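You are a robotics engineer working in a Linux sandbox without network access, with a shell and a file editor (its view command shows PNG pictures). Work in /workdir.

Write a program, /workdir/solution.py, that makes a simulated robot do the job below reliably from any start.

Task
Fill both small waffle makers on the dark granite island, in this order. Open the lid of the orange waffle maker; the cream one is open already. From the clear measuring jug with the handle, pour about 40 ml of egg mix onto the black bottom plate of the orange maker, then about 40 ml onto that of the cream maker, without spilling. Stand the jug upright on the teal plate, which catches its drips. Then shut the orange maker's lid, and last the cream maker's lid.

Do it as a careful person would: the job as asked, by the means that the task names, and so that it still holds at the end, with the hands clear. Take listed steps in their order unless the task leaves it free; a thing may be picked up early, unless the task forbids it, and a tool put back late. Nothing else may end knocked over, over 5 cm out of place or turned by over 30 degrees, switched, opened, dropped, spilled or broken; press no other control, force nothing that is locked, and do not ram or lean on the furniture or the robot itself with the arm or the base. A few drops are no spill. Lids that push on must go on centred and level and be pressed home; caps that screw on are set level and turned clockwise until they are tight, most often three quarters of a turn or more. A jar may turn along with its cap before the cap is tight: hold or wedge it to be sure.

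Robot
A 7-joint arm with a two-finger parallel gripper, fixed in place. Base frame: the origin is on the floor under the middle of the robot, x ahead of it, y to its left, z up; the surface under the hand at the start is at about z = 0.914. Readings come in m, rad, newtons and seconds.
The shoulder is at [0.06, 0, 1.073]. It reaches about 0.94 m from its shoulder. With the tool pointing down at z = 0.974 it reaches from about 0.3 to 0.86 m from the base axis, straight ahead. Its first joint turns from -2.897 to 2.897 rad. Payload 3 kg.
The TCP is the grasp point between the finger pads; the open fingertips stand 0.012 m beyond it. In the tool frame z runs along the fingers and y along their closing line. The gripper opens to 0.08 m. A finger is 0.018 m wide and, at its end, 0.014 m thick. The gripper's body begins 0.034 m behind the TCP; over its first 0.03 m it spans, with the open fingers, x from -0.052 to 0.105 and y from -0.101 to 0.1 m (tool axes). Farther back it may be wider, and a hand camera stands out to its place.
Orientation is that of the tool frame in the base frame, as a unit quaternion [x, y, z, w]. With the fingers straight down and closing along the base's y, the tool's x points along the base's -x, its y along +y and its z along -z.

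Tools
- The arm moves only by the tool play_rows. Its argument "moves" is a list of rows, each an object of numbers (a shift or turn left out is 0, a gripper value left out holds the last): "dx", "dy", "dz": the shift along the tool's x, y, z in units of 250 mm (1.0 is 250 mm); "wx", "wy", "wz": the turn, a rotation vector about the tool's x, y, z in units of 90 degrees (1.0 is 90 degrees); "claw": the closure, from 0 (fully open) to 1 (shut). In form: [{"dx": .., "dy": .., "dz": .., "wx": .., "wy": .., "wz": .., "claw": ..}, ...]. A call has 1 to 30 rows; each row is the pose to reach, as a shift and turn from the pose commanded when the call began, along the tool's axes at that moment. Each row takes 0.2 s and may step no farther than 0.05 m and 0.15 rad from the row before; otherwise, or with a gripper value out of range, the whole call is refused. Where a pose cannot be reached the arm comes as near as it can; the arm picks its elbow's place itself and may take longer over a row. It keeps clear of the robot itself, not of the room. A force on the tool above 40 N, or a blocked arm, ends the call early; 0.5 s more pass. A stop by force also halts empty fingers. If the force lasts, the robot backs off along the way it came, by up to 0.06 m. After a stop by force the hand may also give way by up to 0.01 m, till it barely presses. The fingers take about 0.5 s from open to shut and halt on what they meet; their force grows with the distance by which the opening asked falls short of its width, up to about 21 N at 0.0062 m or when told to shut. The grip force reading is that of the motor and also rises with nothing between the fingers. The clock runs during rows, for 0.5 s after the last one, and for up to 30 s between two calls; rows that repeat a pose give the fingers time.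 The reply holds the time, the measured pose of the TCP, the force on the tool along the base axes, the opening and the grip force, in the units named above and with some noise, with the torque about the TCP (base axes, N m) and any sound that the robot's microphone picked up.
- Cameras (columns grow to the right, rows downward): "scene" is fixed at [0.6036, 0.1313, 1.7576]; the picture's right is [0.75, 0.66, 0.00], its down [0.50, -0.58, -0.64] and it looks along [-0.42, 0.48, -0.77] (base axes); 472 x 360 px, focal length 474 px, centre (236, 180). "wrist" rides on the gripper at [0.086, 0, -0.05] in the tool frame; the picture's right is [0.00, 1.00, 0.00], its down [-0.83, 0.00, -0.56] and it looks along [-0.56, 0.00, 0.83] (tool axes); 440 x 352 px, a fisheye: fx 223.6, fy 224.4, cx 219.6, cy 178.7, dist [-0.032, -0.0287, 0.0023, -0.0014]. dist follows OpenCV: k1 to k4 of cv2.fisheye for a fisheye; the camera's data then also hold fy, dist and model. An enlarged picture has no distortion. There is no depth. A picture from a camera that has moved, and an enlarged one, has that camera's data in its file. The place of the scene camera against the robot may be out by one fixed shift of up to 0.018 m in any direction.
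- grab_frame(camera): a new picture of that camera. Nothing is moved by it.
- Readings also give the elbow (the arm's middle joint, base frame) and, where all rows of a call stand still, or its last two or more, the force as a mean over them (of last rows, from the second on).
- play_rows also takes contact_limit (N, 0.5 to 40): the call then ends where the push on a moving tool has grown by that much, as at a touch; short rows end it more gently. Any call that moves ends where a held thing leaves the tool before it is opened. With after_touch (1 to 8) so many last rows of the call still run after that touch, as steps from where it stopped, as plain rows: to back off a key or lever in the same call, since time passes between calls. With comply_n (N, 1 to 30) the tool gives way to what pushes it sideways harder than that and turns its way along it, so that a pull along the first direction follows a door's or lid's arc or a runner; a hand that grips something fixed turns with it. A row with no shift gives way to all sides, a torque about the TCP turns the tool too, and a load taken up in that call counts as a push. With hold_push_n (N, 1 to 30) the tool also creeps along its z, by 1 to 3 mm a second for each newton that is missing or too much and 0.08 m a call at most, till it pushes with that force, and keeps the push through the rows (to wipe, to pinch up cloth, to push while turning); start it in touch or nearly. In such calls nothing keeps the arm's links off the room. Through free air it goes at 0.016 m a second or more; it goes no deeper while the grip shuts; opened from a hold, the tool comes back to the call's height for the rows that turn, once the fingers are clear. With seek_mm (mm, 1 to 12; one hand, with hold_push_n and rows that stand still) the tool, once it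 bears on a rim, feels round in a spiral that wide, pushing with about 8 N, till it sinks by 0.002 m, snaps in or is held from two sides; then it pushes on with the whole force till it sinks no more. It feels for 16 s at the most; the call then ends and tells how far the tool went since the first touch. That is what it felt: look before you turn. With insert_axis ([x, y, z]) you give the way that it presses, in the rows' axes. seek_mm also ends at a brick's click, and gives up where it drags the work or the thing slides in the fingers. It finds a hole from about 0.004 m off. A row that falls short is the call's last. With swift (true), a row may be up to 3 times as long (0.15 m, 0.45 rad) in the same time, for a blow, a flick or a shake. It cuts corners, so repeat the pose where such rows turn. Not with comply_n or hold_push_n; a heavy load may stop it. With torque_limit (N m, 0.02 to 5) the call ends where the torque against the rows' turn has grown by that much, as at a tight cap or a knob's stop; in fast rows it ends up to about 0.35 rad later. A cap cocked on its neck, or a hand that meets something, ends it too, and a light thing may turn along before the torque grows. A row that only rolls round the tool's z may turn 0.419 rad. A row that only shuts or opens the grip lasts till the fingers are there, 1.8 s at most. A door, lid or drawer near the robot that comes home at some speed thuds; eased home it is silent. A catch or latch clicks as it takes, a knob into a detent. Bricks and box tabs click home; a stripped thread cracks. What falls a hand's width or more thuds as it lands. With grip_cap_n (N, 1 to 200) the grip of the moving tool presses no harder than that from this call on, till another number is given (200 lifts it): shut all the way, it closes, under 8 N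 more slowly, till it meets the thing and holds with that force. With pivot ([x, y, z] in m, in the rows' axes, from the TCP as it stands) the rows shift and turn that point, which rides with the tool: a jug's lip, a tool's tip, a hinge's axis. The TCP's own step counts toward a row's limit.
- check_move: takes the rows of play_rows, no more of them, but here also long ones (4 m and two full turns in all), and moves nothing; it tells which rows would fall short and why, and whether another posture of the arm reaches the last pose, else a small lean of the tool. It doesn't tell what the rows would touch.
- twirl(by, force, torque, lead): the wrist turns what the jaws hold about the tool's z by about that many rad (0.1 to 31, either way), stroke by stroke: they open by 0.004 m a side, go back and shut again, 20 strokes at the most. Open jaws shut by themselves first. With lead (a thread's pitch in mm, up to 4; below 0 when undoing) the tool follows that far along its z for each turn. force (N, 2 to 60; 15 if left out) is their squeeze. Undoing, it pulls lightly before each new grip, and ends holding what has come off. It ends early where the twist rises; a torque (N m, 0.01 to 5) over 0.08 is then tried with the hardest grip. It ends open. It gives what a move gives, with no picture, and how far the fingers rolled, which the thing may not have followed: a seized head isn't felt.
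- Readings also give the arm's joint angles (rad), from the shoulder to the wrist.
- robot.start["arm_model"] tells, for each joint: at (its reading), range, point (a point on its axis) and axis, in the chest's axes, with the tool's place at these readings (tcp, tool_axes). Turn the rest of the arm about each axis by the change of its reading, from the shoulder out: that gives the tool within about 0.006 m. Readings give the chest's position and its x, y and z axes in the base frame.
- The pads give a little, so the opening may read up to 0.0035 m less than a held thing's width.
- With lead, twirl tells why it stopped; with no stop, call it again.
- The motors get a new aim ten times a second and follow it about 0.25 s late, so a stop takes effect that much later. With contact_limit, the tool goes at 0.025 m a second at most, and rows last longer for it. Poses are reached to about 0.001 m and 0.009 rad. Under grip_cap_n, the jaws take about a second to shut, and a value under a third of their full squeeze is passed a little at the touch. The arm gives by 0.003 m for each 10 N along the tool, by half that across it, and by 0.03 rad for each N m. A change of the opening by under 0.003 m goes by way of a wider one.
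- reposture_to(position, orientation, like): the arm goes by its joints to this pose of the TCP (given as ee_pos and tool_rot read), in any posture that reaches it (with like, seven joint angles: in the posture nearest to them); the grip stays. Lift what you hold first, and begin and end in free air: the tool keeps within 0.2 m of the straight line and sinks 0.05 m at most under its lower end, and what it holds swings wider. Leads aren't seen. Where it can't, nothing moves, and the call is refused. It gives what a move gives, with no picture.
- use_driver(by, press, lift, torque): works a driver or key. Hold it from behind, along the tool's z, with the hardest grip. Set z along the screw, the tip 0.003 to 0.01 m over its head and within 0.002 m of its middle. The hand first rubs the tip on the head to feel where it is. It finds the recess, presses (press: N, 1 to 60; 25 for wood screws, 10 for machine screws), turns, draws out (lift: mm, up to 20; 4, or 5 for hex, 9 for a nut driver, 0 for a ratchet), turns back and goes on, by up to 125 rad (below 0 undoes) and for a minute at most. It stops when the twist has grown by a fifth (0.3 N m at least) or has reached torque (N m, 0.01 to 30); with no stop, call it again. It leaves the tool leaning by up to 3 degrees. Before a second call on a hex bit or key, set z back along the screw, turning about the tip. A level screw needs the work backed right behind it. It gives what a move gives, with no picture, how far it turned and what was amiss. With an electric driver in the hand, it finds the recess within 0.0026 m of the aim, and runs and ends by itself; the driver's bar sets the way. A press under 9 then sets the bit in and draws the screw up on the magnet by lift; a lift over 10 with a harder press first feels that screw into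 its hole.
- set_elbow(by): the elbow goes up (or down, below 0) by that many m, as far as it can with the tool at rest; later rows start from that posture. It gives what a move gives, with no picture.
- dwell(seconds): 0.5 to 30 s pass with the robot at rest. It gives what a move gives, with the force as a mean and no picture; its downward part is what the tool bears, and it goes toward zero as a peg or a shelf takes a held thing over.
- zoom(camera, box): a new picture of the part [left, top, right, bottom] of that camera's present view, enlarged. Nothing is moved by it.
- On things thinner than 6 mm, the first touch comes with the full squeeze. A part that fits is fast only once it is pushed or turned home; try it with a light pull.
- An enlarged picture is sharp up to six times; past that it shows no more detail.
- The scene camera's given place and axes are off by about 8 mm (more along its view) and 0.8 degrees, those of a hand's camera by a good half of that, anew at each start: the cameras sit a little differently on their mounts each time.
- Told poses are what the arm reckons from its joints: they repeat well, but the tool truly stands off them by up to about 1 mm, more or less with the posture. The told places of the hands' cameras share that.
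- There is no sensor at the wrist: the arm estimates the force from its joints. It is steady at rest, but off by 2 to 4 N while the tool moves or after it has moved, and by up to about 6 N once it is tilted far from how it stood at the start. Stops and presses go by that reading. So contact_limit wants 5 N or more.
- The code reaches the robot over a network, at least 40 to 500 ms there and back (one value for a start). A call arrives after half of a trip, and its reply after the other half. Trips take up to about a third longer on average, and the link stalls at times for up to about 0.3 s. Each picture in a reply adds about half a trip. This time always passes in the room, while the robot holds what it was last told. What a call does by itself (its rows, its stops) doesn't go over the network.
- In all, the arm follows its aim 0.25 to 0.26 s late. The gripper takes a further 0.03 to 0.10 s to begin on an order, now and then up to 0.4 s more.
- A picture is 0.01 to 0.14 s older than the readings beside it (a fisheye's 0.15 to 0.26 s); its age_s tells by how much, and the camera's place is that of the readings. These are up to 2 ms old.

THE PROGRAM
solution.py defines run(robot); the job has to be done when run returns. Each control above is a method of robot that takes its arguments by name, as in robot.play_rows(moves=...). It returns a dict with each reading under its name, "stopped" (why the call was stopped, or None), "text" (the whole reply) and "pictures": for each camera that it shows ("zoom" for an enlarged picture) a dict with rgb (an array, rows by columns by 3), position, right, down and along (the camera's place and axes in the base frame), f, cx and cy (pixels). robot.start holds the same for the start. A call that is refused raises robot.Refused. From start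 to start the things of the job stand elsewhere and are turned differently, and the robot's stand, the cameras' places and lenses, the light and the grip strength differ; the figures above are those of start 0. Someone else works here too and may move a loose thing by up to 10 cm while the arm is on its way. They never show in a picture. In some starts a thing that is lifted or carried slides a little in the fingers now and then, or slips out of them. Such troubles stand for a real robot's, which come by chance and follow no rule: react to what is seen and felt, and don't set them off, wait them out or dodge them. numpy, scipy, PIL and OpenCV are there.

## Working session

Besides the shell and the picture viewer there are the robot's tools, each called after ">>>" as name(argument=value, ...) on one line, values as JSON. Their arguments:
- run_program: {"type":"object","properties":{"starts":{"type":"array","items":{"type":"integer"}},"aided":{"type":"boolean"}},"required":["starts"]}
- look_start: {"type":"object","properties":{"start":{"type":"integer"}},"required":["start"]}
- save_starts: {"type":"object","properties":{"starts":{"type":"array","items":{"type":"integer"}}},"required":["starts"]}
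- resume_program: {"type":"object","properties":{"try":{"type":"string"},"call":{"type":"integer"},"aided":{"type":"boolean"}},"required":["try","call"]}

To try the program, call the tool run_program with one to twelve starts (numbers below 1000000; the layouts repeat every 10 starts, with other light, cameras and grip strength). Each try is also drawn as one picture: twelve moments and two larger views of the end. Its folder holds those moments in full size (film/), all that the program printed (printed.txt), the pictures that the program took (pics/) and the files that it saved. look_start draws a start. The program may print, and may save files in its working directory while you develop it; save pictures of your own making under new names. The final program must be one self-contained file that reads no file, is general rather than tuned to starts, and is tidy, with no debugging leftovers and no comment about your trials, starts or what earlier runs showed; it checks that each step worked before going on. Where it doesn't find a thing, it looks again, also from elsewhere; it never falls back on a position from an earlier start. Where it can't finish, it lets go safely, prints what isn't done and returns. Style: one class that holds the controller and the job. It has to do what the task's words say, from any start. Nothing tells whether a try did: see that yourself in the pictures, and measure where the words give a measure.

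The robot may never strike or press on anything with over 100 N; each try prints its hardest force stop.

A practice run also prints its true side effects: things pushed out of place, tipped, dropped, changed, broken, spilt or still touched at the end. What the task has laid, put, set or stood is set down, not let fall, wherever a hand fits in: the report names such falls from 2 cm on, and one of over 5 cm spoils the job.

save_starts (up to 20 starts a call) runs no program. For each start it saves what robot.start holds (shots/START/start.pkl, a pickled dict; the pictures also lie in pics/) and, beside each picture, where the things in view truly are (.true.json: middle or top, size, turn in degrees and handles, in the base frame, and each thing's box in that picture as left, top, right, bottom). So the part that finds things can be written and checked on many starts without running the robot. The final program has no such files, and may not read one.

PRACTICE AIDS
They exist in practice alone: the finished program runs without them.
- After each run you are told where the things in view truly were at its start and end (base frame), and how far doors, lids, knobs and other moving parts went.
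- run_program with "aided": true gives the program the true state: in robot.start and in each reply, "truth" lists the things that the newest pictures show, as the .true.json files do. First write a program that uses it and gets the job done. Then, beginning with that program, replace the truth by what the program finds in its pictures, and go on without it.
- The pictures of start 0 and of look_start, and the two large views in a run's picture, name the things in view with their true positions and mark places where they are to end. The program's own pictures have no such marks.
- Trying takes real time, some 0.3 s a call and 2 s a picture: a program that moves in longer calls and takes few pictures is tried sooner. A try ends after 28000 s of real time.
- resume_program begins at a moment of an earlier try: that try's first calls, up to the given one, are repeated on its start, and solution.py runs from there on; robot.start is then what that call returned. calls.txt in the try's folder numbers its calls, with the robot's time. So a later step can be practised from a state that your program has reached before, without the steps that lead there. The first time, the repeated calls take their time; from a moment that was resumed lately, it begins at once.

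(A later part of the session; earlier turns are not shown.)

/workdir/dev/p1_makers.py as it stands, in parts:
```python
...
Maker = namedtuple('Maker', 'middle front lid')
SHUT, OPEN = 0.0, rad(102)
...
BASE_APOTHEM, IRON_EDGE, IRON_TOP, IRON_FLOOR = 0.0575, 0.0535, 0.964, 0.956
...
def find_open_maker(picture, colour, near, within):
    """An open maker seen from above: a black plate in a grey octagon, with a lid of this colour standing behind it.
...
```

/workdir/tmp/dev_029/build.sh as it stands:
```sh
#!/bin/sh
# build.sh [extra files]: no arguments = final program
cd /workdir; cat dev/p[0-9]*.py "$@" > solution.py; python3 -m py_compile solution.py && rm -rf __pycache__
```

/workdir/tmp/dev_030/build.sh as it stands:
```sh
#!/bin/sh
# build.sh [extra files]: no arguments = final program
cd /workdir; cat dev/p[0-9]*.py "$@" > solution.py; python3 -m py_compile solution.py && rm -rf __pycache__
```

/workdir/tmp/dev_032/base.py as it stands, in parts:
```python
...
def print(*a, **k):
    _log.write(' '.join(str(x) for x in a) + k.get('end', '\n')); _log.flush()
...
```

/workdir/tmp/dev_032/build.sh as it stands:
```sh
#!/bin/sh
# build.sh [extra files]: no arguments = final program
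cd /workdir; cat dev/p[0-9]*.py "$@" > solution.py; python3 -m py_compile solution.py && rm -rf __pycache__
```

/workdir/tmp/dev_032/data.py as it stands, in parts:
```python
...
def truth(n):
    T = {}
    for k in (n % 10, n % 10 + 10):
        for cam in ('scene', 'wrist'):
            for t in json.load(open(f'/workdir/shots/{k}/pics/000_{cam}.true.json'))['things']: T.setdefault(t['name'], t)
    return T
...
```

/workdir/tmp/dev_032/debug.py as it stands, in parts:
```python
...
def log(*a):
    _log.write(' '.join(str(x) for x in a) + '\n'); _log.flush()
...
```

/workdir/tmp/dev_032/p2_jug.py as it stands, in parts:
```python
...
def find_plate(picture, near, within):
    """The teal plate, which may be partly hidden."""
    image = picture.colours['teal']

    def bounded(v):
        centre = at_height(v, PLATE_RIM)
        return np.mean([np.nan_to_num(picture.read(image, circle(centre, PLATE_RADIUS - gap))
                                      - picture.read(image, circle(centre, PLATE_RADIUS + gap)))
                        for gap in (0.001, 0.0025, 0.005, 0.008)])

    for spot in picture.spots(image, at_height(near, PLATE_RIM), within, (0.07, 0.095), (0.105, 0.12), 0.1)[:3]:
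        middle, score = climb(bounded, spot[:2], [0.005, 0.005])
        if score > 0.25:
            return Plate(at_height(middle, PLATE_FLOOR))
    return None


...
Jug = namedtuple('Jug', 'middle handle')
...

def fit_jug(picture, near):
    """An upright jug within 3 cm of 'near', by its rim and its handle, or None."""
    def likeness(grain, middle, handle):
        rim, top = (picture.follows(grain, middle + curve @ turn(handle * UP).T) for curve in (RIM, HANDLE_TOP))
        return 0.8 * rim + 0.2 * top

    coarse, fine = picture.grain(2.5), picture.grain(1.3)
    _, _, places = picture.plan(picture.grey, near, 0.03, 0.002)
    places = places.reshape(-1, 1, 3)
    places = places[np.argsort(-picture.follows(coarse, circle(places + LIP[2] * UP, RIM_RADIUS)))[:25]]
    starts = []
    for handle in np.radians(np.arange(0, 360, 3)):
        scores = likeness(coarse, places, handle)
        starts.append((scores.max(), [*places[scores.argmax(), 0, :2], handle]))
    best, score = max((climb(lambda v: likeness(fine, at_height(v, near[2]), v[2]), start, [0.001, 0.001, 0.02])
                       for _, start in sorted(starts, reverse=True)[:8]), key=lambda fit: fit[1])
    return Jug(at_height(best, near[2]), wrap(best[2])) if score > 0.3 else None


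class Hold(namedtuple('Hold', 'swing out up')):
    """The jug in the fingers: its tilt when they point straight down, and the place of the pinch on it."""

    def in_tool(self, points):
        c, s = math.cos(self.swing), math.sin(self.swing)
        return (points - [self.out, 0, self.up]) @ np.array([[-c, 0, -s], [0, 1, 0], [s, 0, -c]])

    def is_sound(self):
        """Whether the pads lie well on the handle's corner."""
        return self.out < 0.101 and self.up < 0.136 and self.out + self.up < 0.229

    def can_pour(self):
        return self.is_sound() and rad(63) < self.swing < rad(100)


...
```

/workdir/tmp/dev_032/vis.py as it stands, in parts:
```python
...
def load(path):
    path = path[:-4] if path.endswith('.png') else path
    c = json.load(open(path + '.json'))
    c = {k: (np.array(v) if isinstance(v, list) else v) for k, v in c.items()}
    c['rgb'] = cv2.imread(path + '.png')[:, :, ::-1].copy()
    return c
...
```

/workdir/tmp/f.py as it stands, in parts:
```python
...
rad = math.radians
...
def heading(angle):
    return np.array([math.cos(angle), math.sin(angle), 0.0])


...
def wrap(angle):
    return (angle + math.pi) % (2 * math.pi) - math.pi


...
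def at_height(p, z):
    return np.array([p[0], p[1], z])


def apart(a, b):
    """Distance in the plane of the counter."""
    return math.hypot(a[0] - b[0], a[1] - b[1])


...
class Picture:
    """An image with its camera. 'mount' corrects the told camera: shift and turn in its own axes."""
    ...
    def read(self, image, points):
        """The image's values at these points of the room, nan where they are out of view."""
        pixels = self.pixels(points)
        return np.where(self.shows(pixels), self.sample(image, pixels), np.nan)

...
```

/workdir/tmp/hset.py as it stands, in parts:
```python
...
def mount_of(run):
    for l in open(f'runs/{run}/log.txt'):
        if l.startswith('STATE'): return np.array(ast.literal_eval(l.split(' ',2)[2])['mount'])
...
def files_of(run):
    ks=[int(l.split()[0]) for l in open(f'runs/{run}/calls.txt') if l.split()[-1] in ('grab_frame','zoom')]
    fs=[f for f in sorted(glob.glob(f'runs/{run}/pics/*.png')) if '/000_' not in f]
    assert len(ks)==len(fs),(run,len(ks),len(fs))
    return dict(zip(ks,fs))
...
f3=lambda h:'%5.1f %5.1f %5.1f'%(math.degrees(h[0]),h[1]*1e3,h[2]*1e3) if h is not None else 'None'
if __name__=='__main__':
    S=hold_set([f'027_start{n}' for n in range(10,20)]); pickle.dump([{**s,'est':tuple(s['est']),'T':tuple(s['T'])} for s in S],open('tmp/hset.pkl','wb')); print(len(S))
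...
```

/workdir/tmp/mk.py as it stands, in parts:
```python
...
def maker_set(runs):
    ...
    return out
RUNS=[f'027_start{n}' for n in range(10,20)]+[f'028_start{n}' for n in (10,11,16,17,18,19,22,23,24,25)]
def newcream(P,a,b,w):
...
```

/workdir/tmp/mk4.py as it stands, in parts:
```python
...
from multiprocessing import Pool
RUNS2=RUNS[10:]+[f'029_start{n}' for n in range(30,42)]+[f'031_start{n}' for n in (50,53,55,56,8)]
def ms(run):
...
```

```bash
cd /workdir && cat > tmp/fj.py <<'EOF'
import sys; sys.path.insert(0,'tmp')
from hset import *
from multiprocessing import Pool
src=open('dev/p2_jug.py').read()
src=src[src.index('def fit_jug'):src.index('class Hold')].replace("return Jug(at_height(best, near[2]), wrap(best[2])) if score > 0.3 else None","return score, best")
exec(src)
S=[]
for run in [f'029_start{n}' for n in range(30,42)]+[f'031_start{n}' for n in (50,51,52,53,54,55,56,57,58,59)]+[f'028_start{n}' for n in (10,11,16,17,18,19,22,23,24,25)]:
    F=files_of(run); M=mount_of(run); c=0
    for k,x,y in re.findall(r'\[(\d+) \d+s\] fit_jug Jug\(([-\d.]+),([-\d.]+),',open(f'runs/{run}/log.txt').read()):
        c+=1
        if c>8: break
        S.append((run,int(k),F[int(k)],M,float(x),float(y)))
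def one(i):
    run,k,f,M,x,y=S[i]; P=Picture(load(f),M)
    T=truth(int(run[-2:])); pl=T['teal plate']['centre'] if 'teal plate' in T else None
    z=0.92 if pl is not None and apart(pl,(x,y))<0.04 else 0.914
    return run,k,round(fit_jug(P,np.array([x,y,z]))[0],2)
if __name__=='__main__':
    R={}
    for run,k,s in Pool(2).map(one,range(len(S))): R.setdefault(run,[]).append((k,float(s)))
    for r,v in R.items(): print(r,v)
EOF
time python3 tmp/fj.py
```

```text
029_start30 [(54, 0.48), (62, 0.54), (182, 0.51)]
029_start31 [(53, 0.47), (61, 0.56), (185, 0.6)]
029_start32 [(53, 0.49), (58, 0.48), (66, 0.53), (185, 0.58)]
029_start33 [(53, 0.45), (61, 0.54), (185, 0.54)]
029_start34 [(54, 0.51), (59, 0.48), (67, 0.52), (194, 0.53)]
029_start35 [(53, 0.54), (58, 0.49), (66, 0.56), (189, 0.53)]
029_start36 [(54, 0.53), (62, 0.58), (185, 0.56)]
029_start37 [(54, 0.48), (59, 0.45), (67, 0.54), (186, 0.62)]
029_start38 [(55, 0.52), (64, 0.55), (193, 0.55)]
029_start39 [(54, 0.48), (63, 0.56), (190, 0.57)]
029_start40 [(54, 0.45), (59, 0.47), (67, 0.54), (191, 0.5)]
029_start41 [(54, 0.51), (62, 0.55), (182, 0.54)]
031_start50 [(54, 0.46), (62, 0.53)]
031_start51 [(67, 0.49), (85, 0.47), (91, 0.54), (247, 0.62)]
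031_start52 [(68, 0.48), (86, 0.49), (92, 0.53)]
031_start53 [(55, 0.46), (63, 0.54)]
031_start54 [(67, 0.46), (85, 0.51), (91, 0.49)]
031_start55 [(53, 0.48), (61, 0.53)]
031_start56 [(68, 0.46), (76, 0.58), (202, 0.58)]
031_start57 [(54, 0.51), (62, 0.55), (123, 0.34), (138, 0.31), (154, 0.31), (170, 0.37), (193, 0.32), (209, 0.3)]
031_start58 [(53, 0.52), (58, 0.51), (67, 0.56), (91, 0.5), (98, 0.55)]
031_start59 [(53, 0.47), (62, 0.55), (86, 0.48), (93, 0.54)]
028_start10 [(55, 0.49), (63, 0.57), (186, 0.55)]
028_start11 [(54, 0.5), (62, 0.54), (182, 0.62)]
028_start16 [(55, 0.52), (63, 0.58), (187, 0.58)]
028_start17 [(54, 0.5), (62, 0.55), (186, 0.58)]
028_start18 [(53, 0.52), (62, 0.57), (191, 0.57)]
028_start19 [(54, 0.48), (63, 0.58), (205, 0.56)]
028_start22 [(53, 0.56), (58, 0.54), (66, 0.6), (211, 0.55), (217, 0.62), (307, 0.6)]
028_start23 [(55, 0.47), (63, 0.56), (200, 0.56)]
028_start24 [(54, 0.51), (62, 0.53), (210, 0.57)]
028_start25 [(54, 0.53), (62, 0.58), (199, 0.51)]
real	0m10.492s
user	0m19.565s
sys	0m0.458s
```

```bash
cd /workdir && cat > tmp/mk5.py <<'EOF'
import sys; sys.path.insert(0,'tmp')
from mk import *
from multiprocessing import Pool
RUNS2=RUNS[10:]+[f'029_start{n}' for n in range(30,42)]+[f'031_start{n}' for n in (50,53,55,56)]
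S=[s for r in RUNS2 for s in maker_set([r]) if s[0]!='close']
for n,k0 in ((58,167),(54,165),(52,166)):
    run=f'031_start{n}'; F=files_of(run); T=truth(n)['cream waffle maker']
    mk=Maker(at_height(np.array(T['centre'])+0.0115*heading(rad(T['yaw'])),IRON_TOP),rad(T['yaw']),OPEN)
    S+=[('cut',run,F[k],mount_of(run),'cream',mk) for k in [k for k in F if k>k0][0:3:2]]
def one(i):
    kind,run,f,M,col,mk=S[i]; P=Picture(load(f),M)
    got=find_open_maker(P,col,mk.middle+[0.003,0.002,0],0.2 if kind!='locate' else 0.35)
    if mk.lid==0: ok=got is None
    else: ok=got is not None and apart(got.middle,mk.middle)<0.004 and abs(wrap(got.front-mk.front))<0.12
    return (kind,col,mk.lid>0),ok,f,got
if __name__=='__main__':
    R={}
    for k,ok,f,got in Pool(2).map(one,range(len(S))):
        R.setdefault(k,[]).append(ok)
        if not ok: print(k,f,got)
    for k,v in sorted(R.items()): print(k,sum(v),len(v))
EOF
time python3 tmp/mk5.py
```

```text
('approach', 'cream', True) 25 25
('approach', 'orange', True) 26 26
('cut', 'cream', True) 6 6
('locate', 'cream', False) 22 22
('locate', 'cream', True) 50 50
('locate', 'orange', False) 50 50
('locate', 'orange', True) 50 50
real	0m14.271s
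user	0m26.046s
sys	0m1.104s
```

```bash
cd /workdir && sed -i 's/return Jug(at_height(best, near\[2\]), wrap(best\[2\])) if score > 0.3 else None/return Jug(at_height(best, near[2]), wrap(best[2])) if score > 0.38 else None/' dev/p2_jug.py && grep -n "score > 0.38" dev/p2_jug.py && dev/build.sh && wc solution.py && tail -5 solution.py && cp solution.py tmp/solution_033.py && rm -rf tmp/dev_033 && cp -r dev tmp/dev_033; diff <(cat tmp/dev_029/p[0-9]*.py) solution.py | head -220
```

```text
58:    return Jug(at_height(best, near[2]), wrap(best[2])) if score > 0.38 else None
 1198  6573 57856 solution.py
        print('Both makers are filled and shut, and the jug stands on the teal plate.')


def run(robot):
    WaffleJob(robot).run()
333c333
<     """How much of the coloured frame round the lid's black plate shows where it should, from 0 to 1."""
---
>     """How much of the coloured frame round the lid's black plate shows where it should be in view, from 0 to 1."""
335,336c335,337
<     shades = np.nan_to_num(picture.read(picture.colours[colour], on_lid(maker, rings)))
<     return np.mean(shades[1:].max(axis=0) - shades[0])
---
>     shades = picture.read(picture.colours[colour], on_lid(maker, rings))
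>     frame = shades[1:].max(axis=0) - np.nan_to_num(shades[0])
>     return np.nansum(frame) / max(np.isfinite(frame).sum(), 8)
340c341,344
<     """An open maker seen from above: a black plate in a grey octagon, with a lid of this colour standing behind it."""
---
>     """An open maker seen from above: a black plate in a grey octagon, with a lid of this colour standing behind it.
> 
>     One that stands right at 'near' need not show as much of its lid.
>     """
349,351c353,356
<         for maker in (Maker(middle, wrap(side + k * math.pi / 4), OPEN) for k in range(8)):
<             if lid_face(picture, colour, maker) > 0.35:
<                 return maker
---
>         maker = max((Maker(middle, wrap(side + k * math.pi / 4), OPEN) for k in range(8)),
>                     key=lambda turned: lid_face(picture, colour, turned))
>         if lid_face(picture, colour, maker) > (0.4 if apart(middle, near) < 0.02 else 0.65):
>             return maker
481c486
<     return Jug(at_height(best, near[2]), wrap(best[2])) if score > 0.3 else None
---
>     return Jug(at_height(best, near[2]), wrap(best[2])) if score > 0.38 else None
544a550
> POURING_TIME = 4.1
584a591,594
> class Short(Trouble):
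>     """The arm could not follow all the way."""
> 
> 
612a623
>         self.time = reply['time']
626c637
<                 raise Trouble(f'a move was refused: {refusal}') from None
---
>                 raise Short(f'a move was refused: {refusal}') from None
630c641
<                 raise Trouble('the arm fell short of a pose')
---
>                 raise Short('the arm fell short of a pose')
658c669
<     def travel_toward(self, position, axes):
---
>     def travel_toward(self, position, axes, **pace):
661,663c672,674
<             self.travel(position, axes)
<         except Trouble:
<             if self.position[2] < 1.15:
---
>             self.travel(position, axes, **pace)
>         except Short:
>             if self.position[2] < min(1.15, position[2] - 0.02):
834c845
<         for attempt in range(2 * TRIES):
---
>         for attempt in range(TRIES + 2):
862,865d872
<         def pose():
<             place = jug.middle + turn(jug.handle * UP) @ pinch
<             return place, hand(arm_bearing(place) + twist_for(jug.handle + math.pi, place), 0)
< 
866a874,875
>         place = jug.middle + turn(jug.handle * UP) @ pinch
>         easy = hand(arm_bearing(place) + twist_for(jug.handle + math.pi, place), 0)
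868,870c877,878
<         place, axes = pose()
<         self.travel(at_height(self.hub, 1.24), turn((arm_bearing(self.hub) - arm_bearing(place)) * UP) @ axes)
<         self.travel_toward(place + 0.15 * UP + 0.06 * axes[:, 0], axes)
---
>         self.travel(at_height(self.hub, 1.24), turn((arm_bearing(self.hub) - arm_bearing(place)) * UP) @ easy)
>         self.travel_toward(place + 0.15 * UP + 0.06 * easy[:, 0], easy)
875,878c883,885
<         jug = seen
<         place, axes = pose()
<         self.move(place + 0.05 * UP, axes, contact_limit=12)
<         self.move(place, axes, stride=0.01, contact_limit=12)
---
>         place, square = seen.middle + turn(seen.handle * UP) @ pinch, hand(seen.handle + math.pi, 0)
>         self.move(place + 0.05 * UP, square, contact_limit=12)
>         self.move(place, square, stride=0.01, contact_limit=12)
883c890
<         self.move(round_base(arm_bearing(place), min(apart(place, SHOULDER), 0.66), place[2] + 0.15), stride=0.008)
---
>         self.move(round_base(arm_bearing(place), min(apart(place, SHOULDER), 0.66), place[2] + 0.15), easy, stride=0.008)
979c986
<         for back, above in ((0.07, 0.06), (0.16, 0.1), (0.07, 0.06), (0.2, 0.14), (0.07, 0.06)):
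---
>         for back, above in ((0.07, 0.06), (0.0, 0.12), (0.07, 0.06), (0.14, 0.12), (0.07, 0.06)):
985c992
<             self.travel(position, axes, stride=0.025, spin=0.08)
---
>             self.travel_toward(position, axes, stride=0.025, spin=0.08)
1061,1062c1068,1070
<             self.wait(3.0)
<             before, reached, slid = self.volume, self.jug_tilt(), self.jug_has_slid()
---
>             before, reached, until, slid = self.volume, self.jug_tilt(), self.time + POURING_TIME, False
>             while self.time < until and not slid:
>                 slid = self.jug_has_slid()
1077c1085,1087
<         for _ in range(TRIES):
---
>         for attempt in range(TRIES):
>             if not self.holds_jug():
>                 self.take_jug()
1079,1080d1088
<                 if not self.holds_jug():
<                     self.take_jug()
1091c1099
<                 if self.holds_jug() and self.hold.can_pour():
---
>                 if attempt == 0 and self.holds_jug() and self.hold.can_pour():
1094a1103
>                     self.set_lid(colour, OPEN)
1147a1157,1158
>             if not self.holds_jug():
>                 self.take_jug()
1149,1150d1159
<                 if not self.holds_jug():
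<                     self.take_jug()
```

>>> run_program(starts=[100,101,102,103,104,105,106,107,108,109], aided=false)

```text
start 100: the program ran to its end; ended at 339 s after 278 calls; force stops 0; side effects: none; picture: runs/033_start100/film.png
truly, at the start (base frame, m): orange waffle maker lid middle [0.474, 0.513, 0.981], turned to -0.0 degrees (shut 0.0, open 102.0); measuring jug middle [0.09, 0.441, 0.986], turned 162.0 degrees; orange waffle maker middle [0.481, 0.522, 0.942], turned -126.0 degrees; cream waffle maker middle [0.37, 0.595, 0.943], turned -120.0 degrees; side plate middle [0.22, 0.795, 0.924], turned -180.0 degrees; cream waffle maker lid middle [0.417, 0.676, 1.035], turned to 102.0 degrees (shut 0.0, open 102.0); green pinch bowl middle [0.25, 0.525, 0.935], turned -180.0 degrees
truly, at the end (base frame, m): orange waffle maker lid middle [0.474, 0.513, 0.981], turned to -0.0 degrees (shut 0.0, open 102.0); measuring jug middle [0.218, 0.777, 0.993], turned -102.0 degrees; orange waffle maker middle [0.481, 0.523, 0.942], turned -128.0 degrees; cream waffle maker middle [0.371, 0.595, 0.942], turned -120.0 degrees; side plate middle [0.22, 0.795, 0.924], turned -180.0 degrees; cream waffle maker lid middle [0.365, 0.584, 0.981], turned to -0.0 degrees (shut 0.0, open 102.0); green pinch bowl middle [0.25, 0.525, 0.935], turned -180.0 degrees; white pinch bowl middle [0.247, 0.628, 0.935], turned 180.0 degrees
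truly, parts that move: orange waffle maker lid turns from 0 (shut) to 102 (open) degrees: -0 at the start, -0 to 102 on the way, -0 at the end; cream waffle maker lid turns from 0 (shut) to 102 (open) degrees: 102 at the start, -0 to 102 on the way, -0 at the end; pulse key slides from 0 (shut) to 2 (open) mm: -0 at the start, -0 to -0 on the way, -0 at the end; blend key slides from 0 (shut) to 2 (open) mm: -0 at the start, -0 to -0 on the way, -0 at the end; power key slides from 0 (shut) to 2 (open) mm: -0 at the start, -0 to -0 on the way, -0 at the end
The jug has slid in the fingers.
The jug has slid in the fingers.
The orange maker holds about 42 ml.
The jug has slid in the fingers.
The cream maker holds about 36 ml.
Both makers are filled and shut, and the jug stands on the teal plate.

start 101: the program ran to its end; ended at 306 s after 238 calls; force stops 0; side effects: none; picture: runs/033_start101/film.png
truly, at the start (base frame, m): orange waffle maker lid middle [0.698, 0.027, 0.981], turned to -0.0 degrees (shut 0.0, open 102.0); measuring jug middle [0.393, 0.244, 0.986], turned 135.0 degrees; orange waffle maker middle [0.71, 0.029, 0.942], turned -171.0 degrees; cream waffle maker middle [0.683, 0.159, 0.943], turned -165.0 degrees; side plate middle [0.769, 0.436, 0.924], turned 50.0 degrees; cream waffle maker lid middle [0.773, 0.183, 1.035], turned to 102.0 degrees (shut 0.0, open 102.0); blender cup middle [0.297, 0.47, 1.195], turned 139.0 degrees; blender lid middle [0.297, 0.47, 1.107], turned 139.0 degrees; pulse key middle [0.25, 0.361, 1.016], slid to -0.0 (shut 0.0, open 0.002); blend key middle [0.223, 0.385, 1.016], slid to -0.0 (shut 0.0, open 0.002); blender base middle [0.28, 0.456, 1.02], turned 139.0 degrees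; square white bowl middle [0.506, 0.392, 0.945], turned 143.0 degrees; power key middle [0.196, 0.409, 1.016], slid to -0.0 (shut 0.0, open 0.002); green pinch bowl middle [0.548, 0.195, 0.935], turned 135.0 degrees; white pinch bowl middle [0.619, 0.269, 0.935], turned 135.0 degrees; fork middle [0.635, 0.508, 0.925], turned -137.0 degrees
truly, at the end (base frame, m): orange waffle maker lid middle [0.699, 0.027, 0.981], turned to -0.0 degrees (shut 0.0, open 102.0); measuring jug middle [0.75, 0.424, 0.993], turned -149.0 degrees; orange waffle maker middle [0.71, 0.028, 0.942], turned -171.0 degrees; cream waffle maker middle [0.68, 0.161, 0.942], turned -164.0 degrees; side plate middle [0.769, 0.436, 0.924], turned 50.0 degrees; cream waffle maker lid middle [0.668, 0.158, 0.981], turned to -0.0 degrees (shut 0.0, open 102.0); green pinch bowl middle [0.548, 0.195, 0.935], turned 135.0 degrees; white pinch bowl middle [0.619, 0.269, 0.935], turned 135.0 degrees
truly, parts that move: orange waffle maker lid turns from 0 (shut) to 102 (open) degrees: -0 at the start, -0 to 102 on the way, -0 at the end; cream waffle maker lid turns from 0 (shut) to 102 (open) degrees: 102 at the start, -0 to 102 on the way, -0 at the end; pulse key slides from 0 (shut) to 2 (open) mm: -0 at the start, -0 to -0 on the way, -0 at the end; blend key slides from 0 (shut) to 2 (open) mm: -0 at the start, -0 to -0 on the way, -0 at the end; power key slides from 0 (shut) to 2 (open) mm: -0 at the start, -0 to -0 on the way, -0 at the end
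The orange maker holds about 37 ml.
The cream maker holds about 39 ml.
Both makers are filled and shut, and the jug stands on the teal plate.

start 102: the program ran to its end; ended at 427 s after 252 calls; force stops 0; side effects: none; picture: runs/033_start102/film.png
truly, at the start (base frame, m): orange waffle maker lid middle [0.424, 0.463, 0.981], turned to -0.0 degrees (shut 0.0, open 102.0); measuring jug middle [0.055, 0.4, 0.986], turned 180.0 degrees; orange waffle maker middle [0.431, 0.472, 0.942], turned -126.0 degrees; cream waffle maker middle [0.32, 0.545, 0.943], turned -120.0 degrees; side plate middle [0.195, 0.84, 0.924], turned 96.0 degrees; cream waffle maker lid middle [0.367, 0.626, 1.035], turned to 102.0 degrees (shut 0.0, open 102.0); blender cup middle [-0.172, 0.492, 1.195], turned -176.0 degrees; blender lid middle [-0.172, 0.492, 1.107], turned -176.0 degrees; pulse key middle [-0.129, 0.382, 1.016], slid to -0.0 (shut 0.0, open 0.002); blend key middle [-0.165, 0.38, 1.016], slid to -0.0 (shut 0.0, open 0.002); blender base middle [-0.175, 0.471, 1.02], turned -176.0 degrees; power key middle [-0.201, 0.377, 1.016], slid to -0.0 (shut 0.0, open 0.002); square white bowl middle [0.03, 0.585, 0.945], turned -172.0 degrees
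truly, at the end (base frame, m): orange waffle maker lid middle [0.423, 0.464, 0.981], turned to -0.0 degrees (shut 0.0, open 102.0); measuring jug middle [0.19, 0.825, 0.993], turned -99.0 degrees; orange waffle maker middle [0.431, 0.473, 0.942], turned -127.0 degrees; cream waffle maker middle [0.321, 0.546, 0.942], turned -118.0 degrees; side plate middle [0.195, 0.84, 0.924], turned 96.0 degrees; cream waffle maker lid middle [0.315, 0.535, 0.981], turned to -0.0 degrees (shut 0.0, open 102.0); green pinch bowl middle [0.2, 0.475, 0.935], turned -180.0 degrees; white pinch bowl middle [0.197, 0.578, 0.935], turned 180.0 degrees
truly, parts that move: orange waffle maker lid turns from 0 (shut) to 102 (open) degrees: -0 at the start, -0 to 102 on the way, -0 at the end; cream waffle maker lid turns from 0 (shut) to 102 (open) degrees: 102 at the start, -0 to 102 on the way, -0 at the end; pulse key slides from 0 (shut) to 2 (open) mm: -0 at the start, -0 to -0 on the way, -0 at the end; blend key slides from 0 (shut) to 2 (open) mm: -0 at the start, -0 to -0 on the way, -0 at the end; power key slides from 0 (shut) to 2 (open) mm: -0 at the start, -0 to -0 on the way, -0 at the end
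The orange maker holds about 47 ml.
The cream maker holds about 38 ml.
Both makers are filled and shut, and the jug stands on the teal plate.

start 103: the program ran to its end; ended at 297 s after 254 calls; force stops 0; side effects: none; picture: runs/033_start103/film.png
truly, at the start (base frame, m): orange waffle maker lid middle [0.424, 0.513, 0.981], turned to -0.0 degrees (shut 0.0, open 102.0); measuring jug middle [0.055, 0.45, 0.986], turned 180.0 degrees; orange waffle maker middle [0.431, 0.522, 0.942], turned -126.0 degrees; cream waffle maker middle [0.32, 0.595, 0.943], turned -120.0 degrees; side plate middle [0.215, 0.858, 0.924], turned -178.0 degrees; cream waffle maker lid middle [0.367, 0.676, 1.035], turned to 102.0 degrees (shut 0.0, open 102.0)
truly, at the end (base frame, m): orange waffle maker lid middle [0.424, 0.514, 0.981], turned to -0.0 degrees (shut 0.0, open 102.0); measuring jug middle [0.212, 0.835, 0.993], turned -100.0 degrees; orange waffle maker middle [0.431, 0.524, 0.942], turned -128.0 degrees; cream waffle maker middle [0.32, 0.595, 0.942], turned -120.0 degrees; side plate middle [0.215, 0.858, 0.924], turned -178.0 degrees; cream waffle maker lid middle [0.314, 0.584, 0.981], turned to -0.0 degrees (shut 0.0, open 102.0); green pinch bowl middle [0.2, 0.525, 0.935], turned -180.0 degrees; white pinch bowl middle [0.197, 0.628, 0.935], turned 180.0 degrees
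truly, parts that move: orange waffle maker lid turns from 0 (shut) to 102 (open) degrees: -0 at the start, -0 to 102 on the way, -0 at the end; cream waffle maker lid turns from 0 (shut) to 102 (open) degrees: 102 at the start, -0 to 102 on the way, -0 at the end; pulse key slides from 0 (shut) to 2 (open) mm: -0 at the start, -0 to -0 on the way, -0 at the end; blend key slides from 0 (shut) to 2 (open) mm: -0 at the start, -0 to -0 on the way, -0 at the end; power key slides from 0 (shut) to 2 (open) mm: -0 at the start, -0 to -0 on the way, -0 at the end
The orange maker holds about 44 ml.
The cream maker holds about 38 ml.
Both makers are filled and shut, and the jug stands on the teal plate.

start 104: the program ran to its end; ended at 330 s after 246 calls; force stops 0; side effects: none; picture: runs/033_start104/film.png
truly, at the start (base frame, m): orange waffle maker lid middle [0.474, 0.413, 0.981], turned to -0.0 degrees (shut 0.0, open 102.0); measuring jug middle [0.08, 0.334, 0.986], turned 179.0 degrees; orange waffle maker middle [0.481, 0.422, 0.942], turned -126.0 degrees; cream waffle maker middle [0.37, 0.495, 0.943], turned -120.0 degrees; side plate middle [0.22, 0.695, 0.924], turned -180.0 degrees; cream waffle maker lid middle [0.417, 0.576, 1.035], turned to 102.0 degrees (shut 0.0, open 102.0); blender cup middle [-0.122, 0.442, 1.195], turned -176.0 degrees; white pinch bowl middle [0.247, 0.528, 0.935], turned 180.0 degrees; square white bowl middle [0.08, 0.535, 0.945], turned -172.0 degrees; green pinch bowl middle [0.25, 0.425, 0.935], turned -180.0 degrees; blender lid middle [-0.122, 0.442, 1.107], turned -176.0 degrees; fork middle [0.09, 0.708, 0.925], turned -92.0 degrees; pulse key middle [-0.079, 0.332, 1.016], slid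 to -0.0 (shut 0.0, open 0.002); blender base middle [-0.125, 0.421, 1.02], turned -176.0 degrees; blend key middle [-0.115, 0.33, 1.016], slid to -0.0 (shut 0.0, open 0.002)
truly, at the end (base frame, m): orange waffle maker lid middle [0.475, 0.411, 0.981], turned to -0.0 degrees (shut 0.0, open 102.0); measuring jug middle [0.217, 0.678, 0.993], turned -103.0 degrees; orange waffle maker middle [0.482, 0.42, 0.942], turned -127.0 degrees; cream waffle maker middle [0.369, 0.493, 0.942], turned -120.0 degrees; side plate middle [0.22, 0.695, 0.924], turned -180.0 degrees; cream waffle maker lid middle [0.363, 0.483, 0.981], turned to -0.0 degrees (shut 0.0, open 102.0); green pinch bowl middle [0.25, 0.425, 0.935], turned -180.0 degrees; white pinch bowl middle [0.247, 0.528, 0.935], turned 180.0 degrees
truly, parts that move: orange waffle maker lid turns from 0 (shut) to 102 (open) degrees: -0 at the start, -0 to 102 on the way, -0 at the end; cream waffle maker lid turns from 0 (shut) to 102 (open) degrees: 102 at the start, -0 to 102 on the way, -0 at the end; pulse key slides from 0 (shut) to 2 (open) mm: -0 at the start, -0 to -0 on the way, -0 at the end; blend key slides from 0 (shut) to 2 (open) mm: -0 at the start, -0 to -0 on the way, -0 at the end; power key slides from 0 (shut) to 2 (open) mm: -0 at the start, -0 to -0 on the way, -0 at the end
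The orange maker holds about 41 ml.
The cream maker holds about 37 ml.
Both makers are filled and shut, and the jug stands on the teal plate.

start 105: the program ran to its end; ended at 322 s after 245 calls; force stops 0; side effects: none; picture: runs/033_start105/film.png
truly, at the start (base frame, m): orange waffle maker lid middle [0.474, 0.413, 0.981], turned to -0.0 degrees (shut 0.0, open 102.0); measuring jug middle [0.09, 0.327, 0.986], turned 165.0 degrees; orange waffle maker middle [0.481, 0.422, 0.942], turned -126.0 degrees; cream waffle maker middle [0.37, 0.495, 0.943], turned -120.0 degrees; side plate middle [0.22, 0.695, 0.924], turned -180.0 degrees; cream waffle maker lid middle [0.417, 0.576, 1.035], turned to 102.0 degrees (shut 0.0, open 102.0); green pinch bowl middle [0.25, 0.425, 0.935], turned -180.0 degrees; white pinch bowl middle [0.247, 0.528, 0.935], turned 180.0 degrees; square white bowl middle [0.08, 0.535, 0.945], turned -172.0 degrees
truly, at the end (base frame, m): orange waffle maker lid middle [0.473, 0.412, 0.981], turned to -0.0 degrees (shut 0.0, open 102.0); measuring jug middle [0.217, 0.674, 0.993], turned -103.0 degrees; orange waffle maker middle [0.48, 0.422, 0.942], turned -128.0 degrees; cream waffle maker middle [0.372, 0.493, 0.942], turned -121.0 degrees; side plate middle [0.22, 0.695, 0.924], turned -180.0 degrees; cream waffle maker lid middle [0.366, 0.483, 0.981], turned to -0.0 degrees (shut 0.0, open 102.0); green pinch bowl middle [0.25, 0.425, 0.935], turned -180.0 degrees; white pinch bowl middle [0.247, 0.528, 0.935], turned 180.0 degrees
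truly, parts that move: orange waffle maker lid turns from 0 (shut) to 102 (open) degrees: -0 at the start, -0 to 102 on the way, -0 at the end; cream waffle maker lid turns from 0 (shut) to 102 (open) degrees: 102 at the start, -0 to 102 on the way, -0 at the end; pulse key slides from 0 (shut) to 2 (open) mm: -0 at the start, -0 to -0 on the way, -0 at the end; blend key slides from 0 (shut) to 2 (open) mm: -0 at the start, -0 to -0 on the way, -0 at the end; power key slides from 0 (shut) to 2 (open) mm: -0 at the start, -0 to -0 on the way, -0 at the end
The orange maker holds about 44 ml.
The cream maker holds about 43 ml.
Both makers are filled and shut, and the jug stands on the teal plate.

start 106: the program ran to its end; ended at 328 s after 242 calls; force stops 0; side effects: none; picture: runs/033_start106/film.png
truly, at the start (base frame, m): orange waffle maker lid middle [0.425, 0.513, 0.981], turned to -0.0 degrees (shut 0.0, open 102.0); measuring jug middle [0.03, 0.433, 0.986], turned -98.0 degrees; orange waffle maker middle [0.431, 0.522, 0.942], turned -126.0 degrees; cream waffle maker middle [0.321, 0.595, 0.943], turned -120.0 degrees; side plate middle [0.17, 0.795, 0.924], turned 180.0 degrees; cream waffle maker lid middle [0.367, 0.676, 1.035], turned to 102.0 degrees (shut 0.0, open 102.0); blender cup middle [-0.172, 0.542, 1.195], turned -176.0 degrees; blender lid middle [-0.172, 0.542, 1.107], turned -176.0 degrees; pulse key middle [-0.129, 0.432, 1.016], slid to -0.0 (shut 0.0, open 0.002); blend key middle [-0.164, 0.43, 1.016], slid to -0.0 (shut 0.0, open 0.002); power key middle [-0.2, 0.427, 1.016], slid to -0.0 (shut 0.0, open 0.002); blender base middle [-0.175, 0.521, 1.02], turned -176.0 degrees; square white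 bowl middle [0.03, 0.635, 0.945], turned -172.0 degrees; green pinch bowl middle [0.2, 0.525, 0.935], turned -180.0 degrees; blender cord middle [-0.359, 0.652, 0.944]; white pinch bowl middle [0.197, 0.628, 0.935], turned 180.0 degrees
truly, at the end (base frame, m): orange waffle maker lid middle [0.424, 0.513, 0.981], turned to -0.0 degrees (shut 0.0, open 102.0); measuring jug middle [0.166, 0.769, 0.993], turned -97.0 degrees; orange waffle maker middle [0.431, 0.522, 0.942], turned -128.0 degrees; cream waffle maker middle [0.321, 0.595, 0.942], turned -119.0 degrees; side plate middle [0.17, 0.795, 0.924], turned 180.0 degrees; cream waffle maker lid middle [0.315, 0.584, 0.981], turned to -0.0 degrees (shut 0.0, open 102.0); green pinch bowl middle [0.2, 0.525, 0.935], turned -180.0 degrees; white pinch bowl middle [0.197, 0.628, 0.935], turned 180.0 degrees
truly, parts that move: orange waffle maker lid turns from 0 (shut) to 102 (open) degrees: -0 at the start, -0 to 102 on the way, -0 at the end; cream waffle maker lid turns from 0 (shut) to 102 (open) degrees: 102 at the start, -0 to 102 on the way, -0 at the end; pulse key slides from 0 (shut) to 2 (open) mm: -0 at the start, -0 to -0 on the way, -0 at the end; blend key slides from 0 (shut) to 2 (open) mm: -0 at the start, -0 to -0 on the way, -0 at the end; power key slides from 0 (shut) to 2 (open) mm: -0 at the start, -0 to -0 on the way, -0 at the end
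The orange maker holds about 39 ml.
The cream maker holds about 38 ml.
The jug has slid in the fingers.
Both makers are filled and shut, and the jug stands on the teal plate.

start 107: the program ran to its end; ended at 365 s after 238 calls; force stops 0; side effects: none; picture: runs/033_start107/film.png
truly, at the start (base frame, m): orange waffle maker lid middle [0.627, 0.027, 0.981], turned to -0.0 degrees (shut 0.0, open 102.0); measuring jug middle [0.322, 0.244, 0.986], turned 135.0 degrees; orange waffle maker middle [0.639, 0.029, 0.942], turned -171.0 degrees; cream waffle maker middle [0.612, 0.159, 0.943], turned -165.0 degrees; side plate middle [0.724, 0.46, 0.924], turned 132.0 degrees; cream waffle maker lid middle [0.702, 0.183, 1.035], turned to 102.0 degrees (shut 0.0, open 102.0); blender cup middle [0.226, 0.47, 1.195], turned 139.0 degrees; green pinch bowl middle [0.477, 0.195, 0.935], turned 135.0 degrees; white pinch bowl middle [0.548, 0.269, 0.935], turned 135.0 degrees; square white bowl middle [0.435, 0.392, 0.945], turned 143.0 degrees; blender lid middle [0.226, 0.47, 1.107], turned 139.0 degrees; pulse key middle [0.179, 0.361, 1.016], slid to -0.0 (shut 0.0, open 0.002); blend key middle [0.152, 0.385, 1.016], slid to -0.0 (shut 0.0, open 0.002); blender base middle [0.209, 0.456, 1.02], turned 139.0 degrees; fork middle [0.564, 0.508, 0.925], turned -137.0 degrees
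truly, at the end (base frame, m): orange waffle maker lid middle [0.627, 0.027, 0.981], turned to -0.0 degrees (shut 0.0, open 102.0); measuring jug middle [0.711, 0.448, 0.993], turned -146.0 degrees; orange waffle maker middle [0.638, 0.029, 0.942], turned -173.0 degrees; cream waffle maker middle [0.609, 0.159, 0.942], turned -164.0 degrees; side plate middle [0.724, 0.46, 0.924], turned 132.0 degrees; cream waffle maker lid middle [0.598, 0.156, 0.981], turned to -0.0 degrees (shut 0.0, open 102.0); green pinch bowl middle [0.477, 0.195, 0.935], turned 135.0 degrees; white pinch bowl middle [0.548, 0.269, 0.935], turned 135.0 degrees
truly, parts that move: orange waffle maker lid turns from 0 (shut) to 102 (open) degrees: -0 at the start, -0 to 102 on the way, -0 at the end; cream waffle maker lid turns from 0 (shut) to 102 (open) degrees: 102 at the start, -0 to 102 on the way, -0 at the end; pulse key slides from 0 (shut) to 2 (open) mm: -0 at the start, -0 to -0 on the way, -0 at the end; blend key slides from 0 (shut) to 2 (open) mm: -0 at the start, -0 to -0 on the way, -0 at the end; power key slides from 0 (shut) to 2 (open) mm: -0 at the start, -0 to -0 on the way, -0 at the end
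The orange maker holds about 37 ml.
The jug has slid in the fingers.
The cream maker holds about 37 ml.
Both makers are filled and shut, and the jug stands on the teal plate.

start 108: the program ran to its end; ended at 371 s after 243 calls; force stops 0; side effects: none; picture: runs/033_start108/film.png
truly, at the start (base frame, m): orange waffle maker lid middle [0.425, 0.463, 0.981], turned to -0.0 degrees (shut 0.0, open 102.0); measuring jug middle [0.055, 0.38, 0.986], turned -5.0 degrees; orange waffle maker middle [0.431, 0.472, 0.942], turned -126.0 degrees; cream waffle maker middle [0.321, 0.545, 0.943], turned -120.0 degrees; side plate middle [0.17, 0.745, 0.924], turned 180.0 degrees; cream waffle maker lid middle [0.367, 0.626, 1.035], turned to 102.0 degrees (shut 0.0, open 102.0); green pinch bowl middle [0.2, 0.475, 0.935], turned -180.0 degrees
truly, at the end (base frame, m): orange waffle maker lid middle [0.425, 0.462, 0.981], turned to -0.0 degrees (shut 0.0, open 102.0); measuring jug middle [0.169, 0.725, 0.993], turned -99.0 degrees; orange waffle maker middle [0.432, 0.472, 0.942], turned -127.0 degrees; cream waffle maker middle [0.321, 0.544, 0.942], turned -121.0 degrees; side plate middle [0.17, 0.745, 0.924], turned -180.0 degrees; cream waffle maker lid middle [0.314, 0.534, 0.981], turned to -0.0 degrees (shut 0.0, open 102.0); green pinch bowl middle [0.2, 0.475, 0.935], turned -180.0 degrees; white pinch bowl middle [0.197, 0.578, 0.935], turned 180.0 degrees
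truly, parts that move: orange waffle maker lid turns from 0 (shut) to 102 (open) degrees: -0 at the start, -0 to 102 on the way, -0 at the end; cream waffle maker lid turns from 0 (shut) to 102 (open) degrees: 102 at the start, -0 to 102 on the way, -0 at the end; pulse key slides from 0 (shut) to 2 (open) mm: -0 at the start, -0 to -0 on the way, -0 at the end; blend key slides from 0 (shut) to 2 (open) mm: -0 at the start, -0 to -0 on the way, -0 at the end; power key slides from 0 (shut) to 2 (open) mm: -0 at the start, -0 to -0 on the way, -0 at the end
The orange maker holds about 41 ml.
The cream maker holds about 38 ml.
Both makers are filled and shut, and the jug stands on the teal plate.

start 109: the program ran to its end; ended at 334 s after 251 calls; force stops 0; side effects: none; picture: runs/033_start109/film.png
truly, at the start (base frame, m): orange waffle maker lid middle [0.474, 0.413, 0.981], turned to -0.0 degrees (shut 0.0, open 102.0); measuring jug middle [0.097, 0.361, 0.986], turned 0.0 degrees; orange waffle maker middle [0.481, 0.422, 0.942], turned -126.0 degrees; cream waffle maker middle [0.37, 0.495, 0.943], turned -120.0 degrees; side plate middle [0.22, 0.695, 0.924], turned -180.0 degrees; cream waffle maker lid middle [0.417, 0.576, 1.035], turned to 102.0 degrees (shut 0.0, open 102.0); green pinch bowl middle [0.25, 0.425, 0.935], turned -180.0 degrees
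truly, at the end (base frame, m): orange waffle maker lid middle [0.475, 0.414, 0.981], turned to -0.0 degrees (shut 0.0, open 102.0); measuring jug middle [0.218, 0.671, 0.993], turned -102.0 degrees; orange waffle maker middle [0.482, 0.424, 0.942], turned -126.0 degrees; cream waffle maker middle [0.37, 0.493, 0.942], turned -120.0 degrees; side plate middle [0.22, 0.695, 0.924], turned -180.0 degrees; cream waffle maker lid middle [0.364, 0.483, 0.981], turned to -0.0 degrees (shut 0.0, open 102.0); green pinch bowl middle [0.25, 0.425, 0.935], turned -180.0 degrees; white pinch bowl middle [0.247, 0.528, 0.935], turned 180.0 degrees
truly, parts that move: orange waffle maker lid turns from 0 (shut) to 102 (open) degrees: -0 at the start, -0 to 102 on the way, -0 at the end; cream waffle maker lid turns from 0 (shut) to 102 (open) degrees: 102 at the start, -0 to 102 on the way, -0 at the end; pulse key slides from 0 (shut) to 2 (open) mm: -0 at the start, -0 to -0 on the way, -0 at the end; blend key slides from 0 (shut) to 2 (open) mm: -0 at the start, -0 to -0 on the way, -0 at the end; power key slides from 0 (shut) to 2 (open) mm: -0 at the start, -0 to -0 on the way, -0 at the end
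The orange maker holds about 41 ml.
The cream maker holds about 39 ml.
Both makers are filled and shut, and the jug stands on the teal plate.
```

View /workdir/runs/033_start102/film.png

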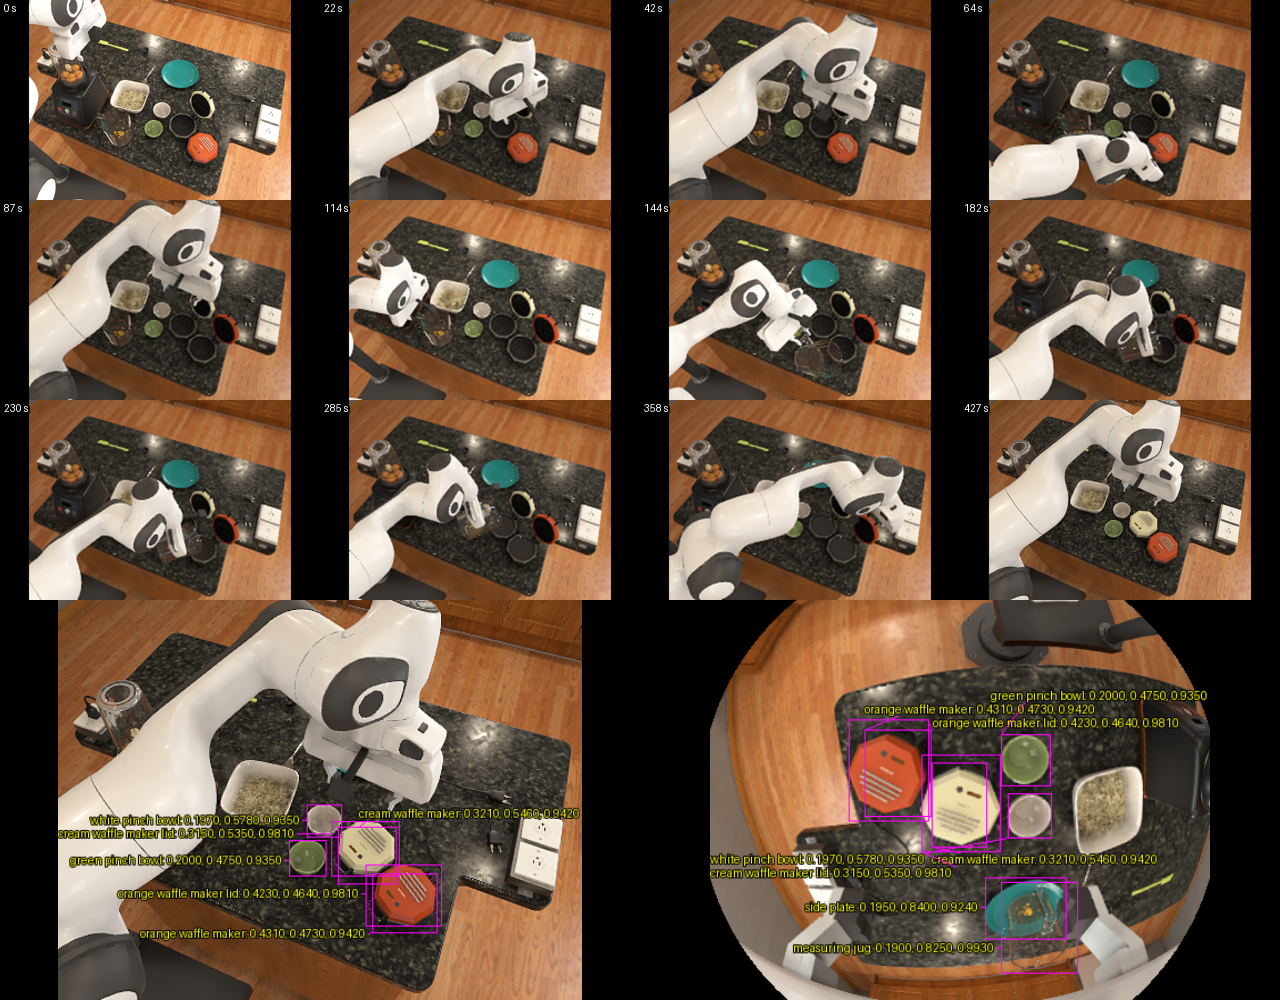

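```bash
cd /workdir; sed -n 95,175p runs/033_start102/calls.txt | tr '\n' ';' | sed 's/  */ /g'; echo; for n in $(seq 30 41); do echo -n "$n: "; grep -E "tip |read_volume|slid|   y " runs/029_start$n/log.txt | sed -e 's/^   tip \[[0-9]* \([0-9.]*\)s\] [0-9.]* -> /t\1:/; s/.*read_volume/V/; s/PRINT.*/SLID/' | grep -v "  y " | tr '\n' ' ' | sed 's/  */ /g'; echo; done
```

```text
95 174.2 s play_rows;96 175.7 s dwell;97 176.2 s zoom;98 177.1 s zoom;99 178.8 s play_rows;100 180.2 s dwell;101 180.7 s zoom;102 181.7 s zoom;103 183.3 s play_rows;104 184.8 s dwell;105 185.3 s zoom;106 186.2 s zoom;107 187.8 s play_rows;108 189.2 s dwell;109 189.8 s zoom;110 190.7 s zoom;111 192.3 s play_rows;112 193.7 s dwell;113 194.3 s zoom;114 195.2 s zoom;115 197.0 s play_rows;116 198.5 s dwell;117 199.1 s zoom;118 201.1 s dwell;119 201.6 s zoom;120 204.2 s play_rows;121 206.8 s dwell;122 208.9 s play_rows;123 212.0 s dwell;124 212.5 s zoom;125 214.3 s dwell;126 214.8 s zoom;127 218.5 s play_rows;128 219.0 s zoom;129 221.0 s play_rows;130 222.6 s dwell;131 223.0 s zoom;132 225.0 s dwell;133 225.4 s zoom;134 227.4 s dwell;135 227.8 s zoom;136 230.5 s play_rows;137 232.9 s dwell;138 235.1 s play_rows;139 238.1 s dwell;140 238.6 s zoom;141 240.6 s play_rows;142 242.6 s play_rows;143 243.9 s set_elbow;144 245.3 s dwell;145 245.8 s grab_frame;146 247.6 s dwell;147 248.1 s zoom;148 250.6 s play_rows;149 252.2 s dwell;150 252.6 s zoom;151 256.1 s play_rows;152 256.6 s zoom;153 258.5 s play_rows;154 260.0 s dwell;155 260.5 s zoom;156 261.4 s zoom;157 263.2 s play_rows;158 264.7 s dwell;159 265.3 s zoom;160 266.2 s zoom;161 267.8 s play_rows;162 269.2 s dwell;163 269.8 s zoom;164 270.9 s zoom;165 272.8 s play_rows;166 274.3 s dwell;167 274.7 s zoom;168 276.7 s dwell;169 277.3 s zoom;170 279.2 s dwell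;171 279.8 s zoom;172 282.9 s play_rows;173 285.4 s dwell;174 287.6 s play_rows;175 290.6 s dwell;
30: t127.8:66.56 t130.2:67.78 t132.7:69.01 t135.0:69.53 t137.3:70.51 t139.9:72.14 V 37.915 t166.4:72.23 t168.9:73.39 t171.1:73.69 t173.8:75.90 V 35.941 
31: SLID t126.5:66.38 t129.0:67.68 t131.4:68.46 t133.9:69.42 t136.2:70.09 t138.5:70.68 t141.2:72.44 V 38.935 t167.7:72.68 t170.2:73.63 t172.6:74.19 t175.3:76.72 V 39.571 
32: t137.8:66.72 t140.7:67.72 t143.6:68.67 t146.4:69.73 t149.1:70.26 t152.2:71.93 V 38.447 t180.5:71.60 t183.5:72.80 t186.2:73.38 t189.3:75.48 V 37.210 
33: t125.9:66.72 t128.5:67.67 t131.1:68.82 t133.7:69.74 t136.1:70.03 t138.5:70.58 t141.3:72.82 V 43.195 t168.6:72.86 t171.3:74.28 t173.7:74.58 t176.6:77.01 V 38.383 
34: t142.7:66.52 t145.6:67.67 t148.4:68.59 t151.3:69.60 t153.9:70.05 t156.6:70.63 t159.7:72.67 V 39.767 t188.0:72.61 t190.9:73.60 t193.6:74.18 t196.7:76.76 V 38.577 
35: t135.5:66.73 t138.2:67.81 t140.9:68.73 t143.6:69.74 t146.0:70.02 t148.8:70.82 t151.7:72.69 V 43.792 t179.4:73.03 t182.1:73.80 t184.6:74.45 t187.5:76.73 V 40.660 
36: t132.1:66.50 t134.6:67.42 t137.0:68.83 t139.5:69.98 t141.7:70.35 t144.4:72.07 V 39.101 t170.8:71.95 t173.4:73.32 t175.7:73.80 t178.6:76.16 V 37.914 
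37: t144.2:66.65 t147.3:67.61 t150.5:68.66 t153.3:69.59 t156.2:69.96 t159.5:71.92 V 36.562 t188.6:71.59 t191.7:72.85 t194.6:73.41 t197.9:75.60 V 38.090 
38: t142.7:66.36 t145.1:67.20 t147.5:67.99 t150.0:69.25 t152.4:70.39 t154.7:70.75 t157.4:72.62 V 40.920 t183.7:72.69 t186.2:73.63 t188.4:74.29 t191.3:76.50 V 38.977 
39: t149.2:66.44 t152.0:67.40 t154.8:68.31 t157.7:69.25 t160.4:69.84 t163.0:70.45 t166.2:72.09 V 42.086 t194.6:72.30 t197.5:73.46 t200.2:73.93 t203.3:76.14 V 40.083 
40: t132.8:66.42 t135.3:67.49 t137.9:68.51 t140.4:69.31 t143.0:70.51 t145.3:70.76 t148.1:72.55 V 42.715 t174.8:72.67 t177.3:73.79 t179.7:74.16 t182.6:76.66 V 38.593 
41: t123.3:66.63 t125.8:67.75 t128.3:68.78 t130.8:69.79 t133.0:70.32 t135.7:72.38 V 39.412 t162.0:72.59 t164.5:73.62 t166.9:74.19 t169.5:76.64 V 41.944 
```

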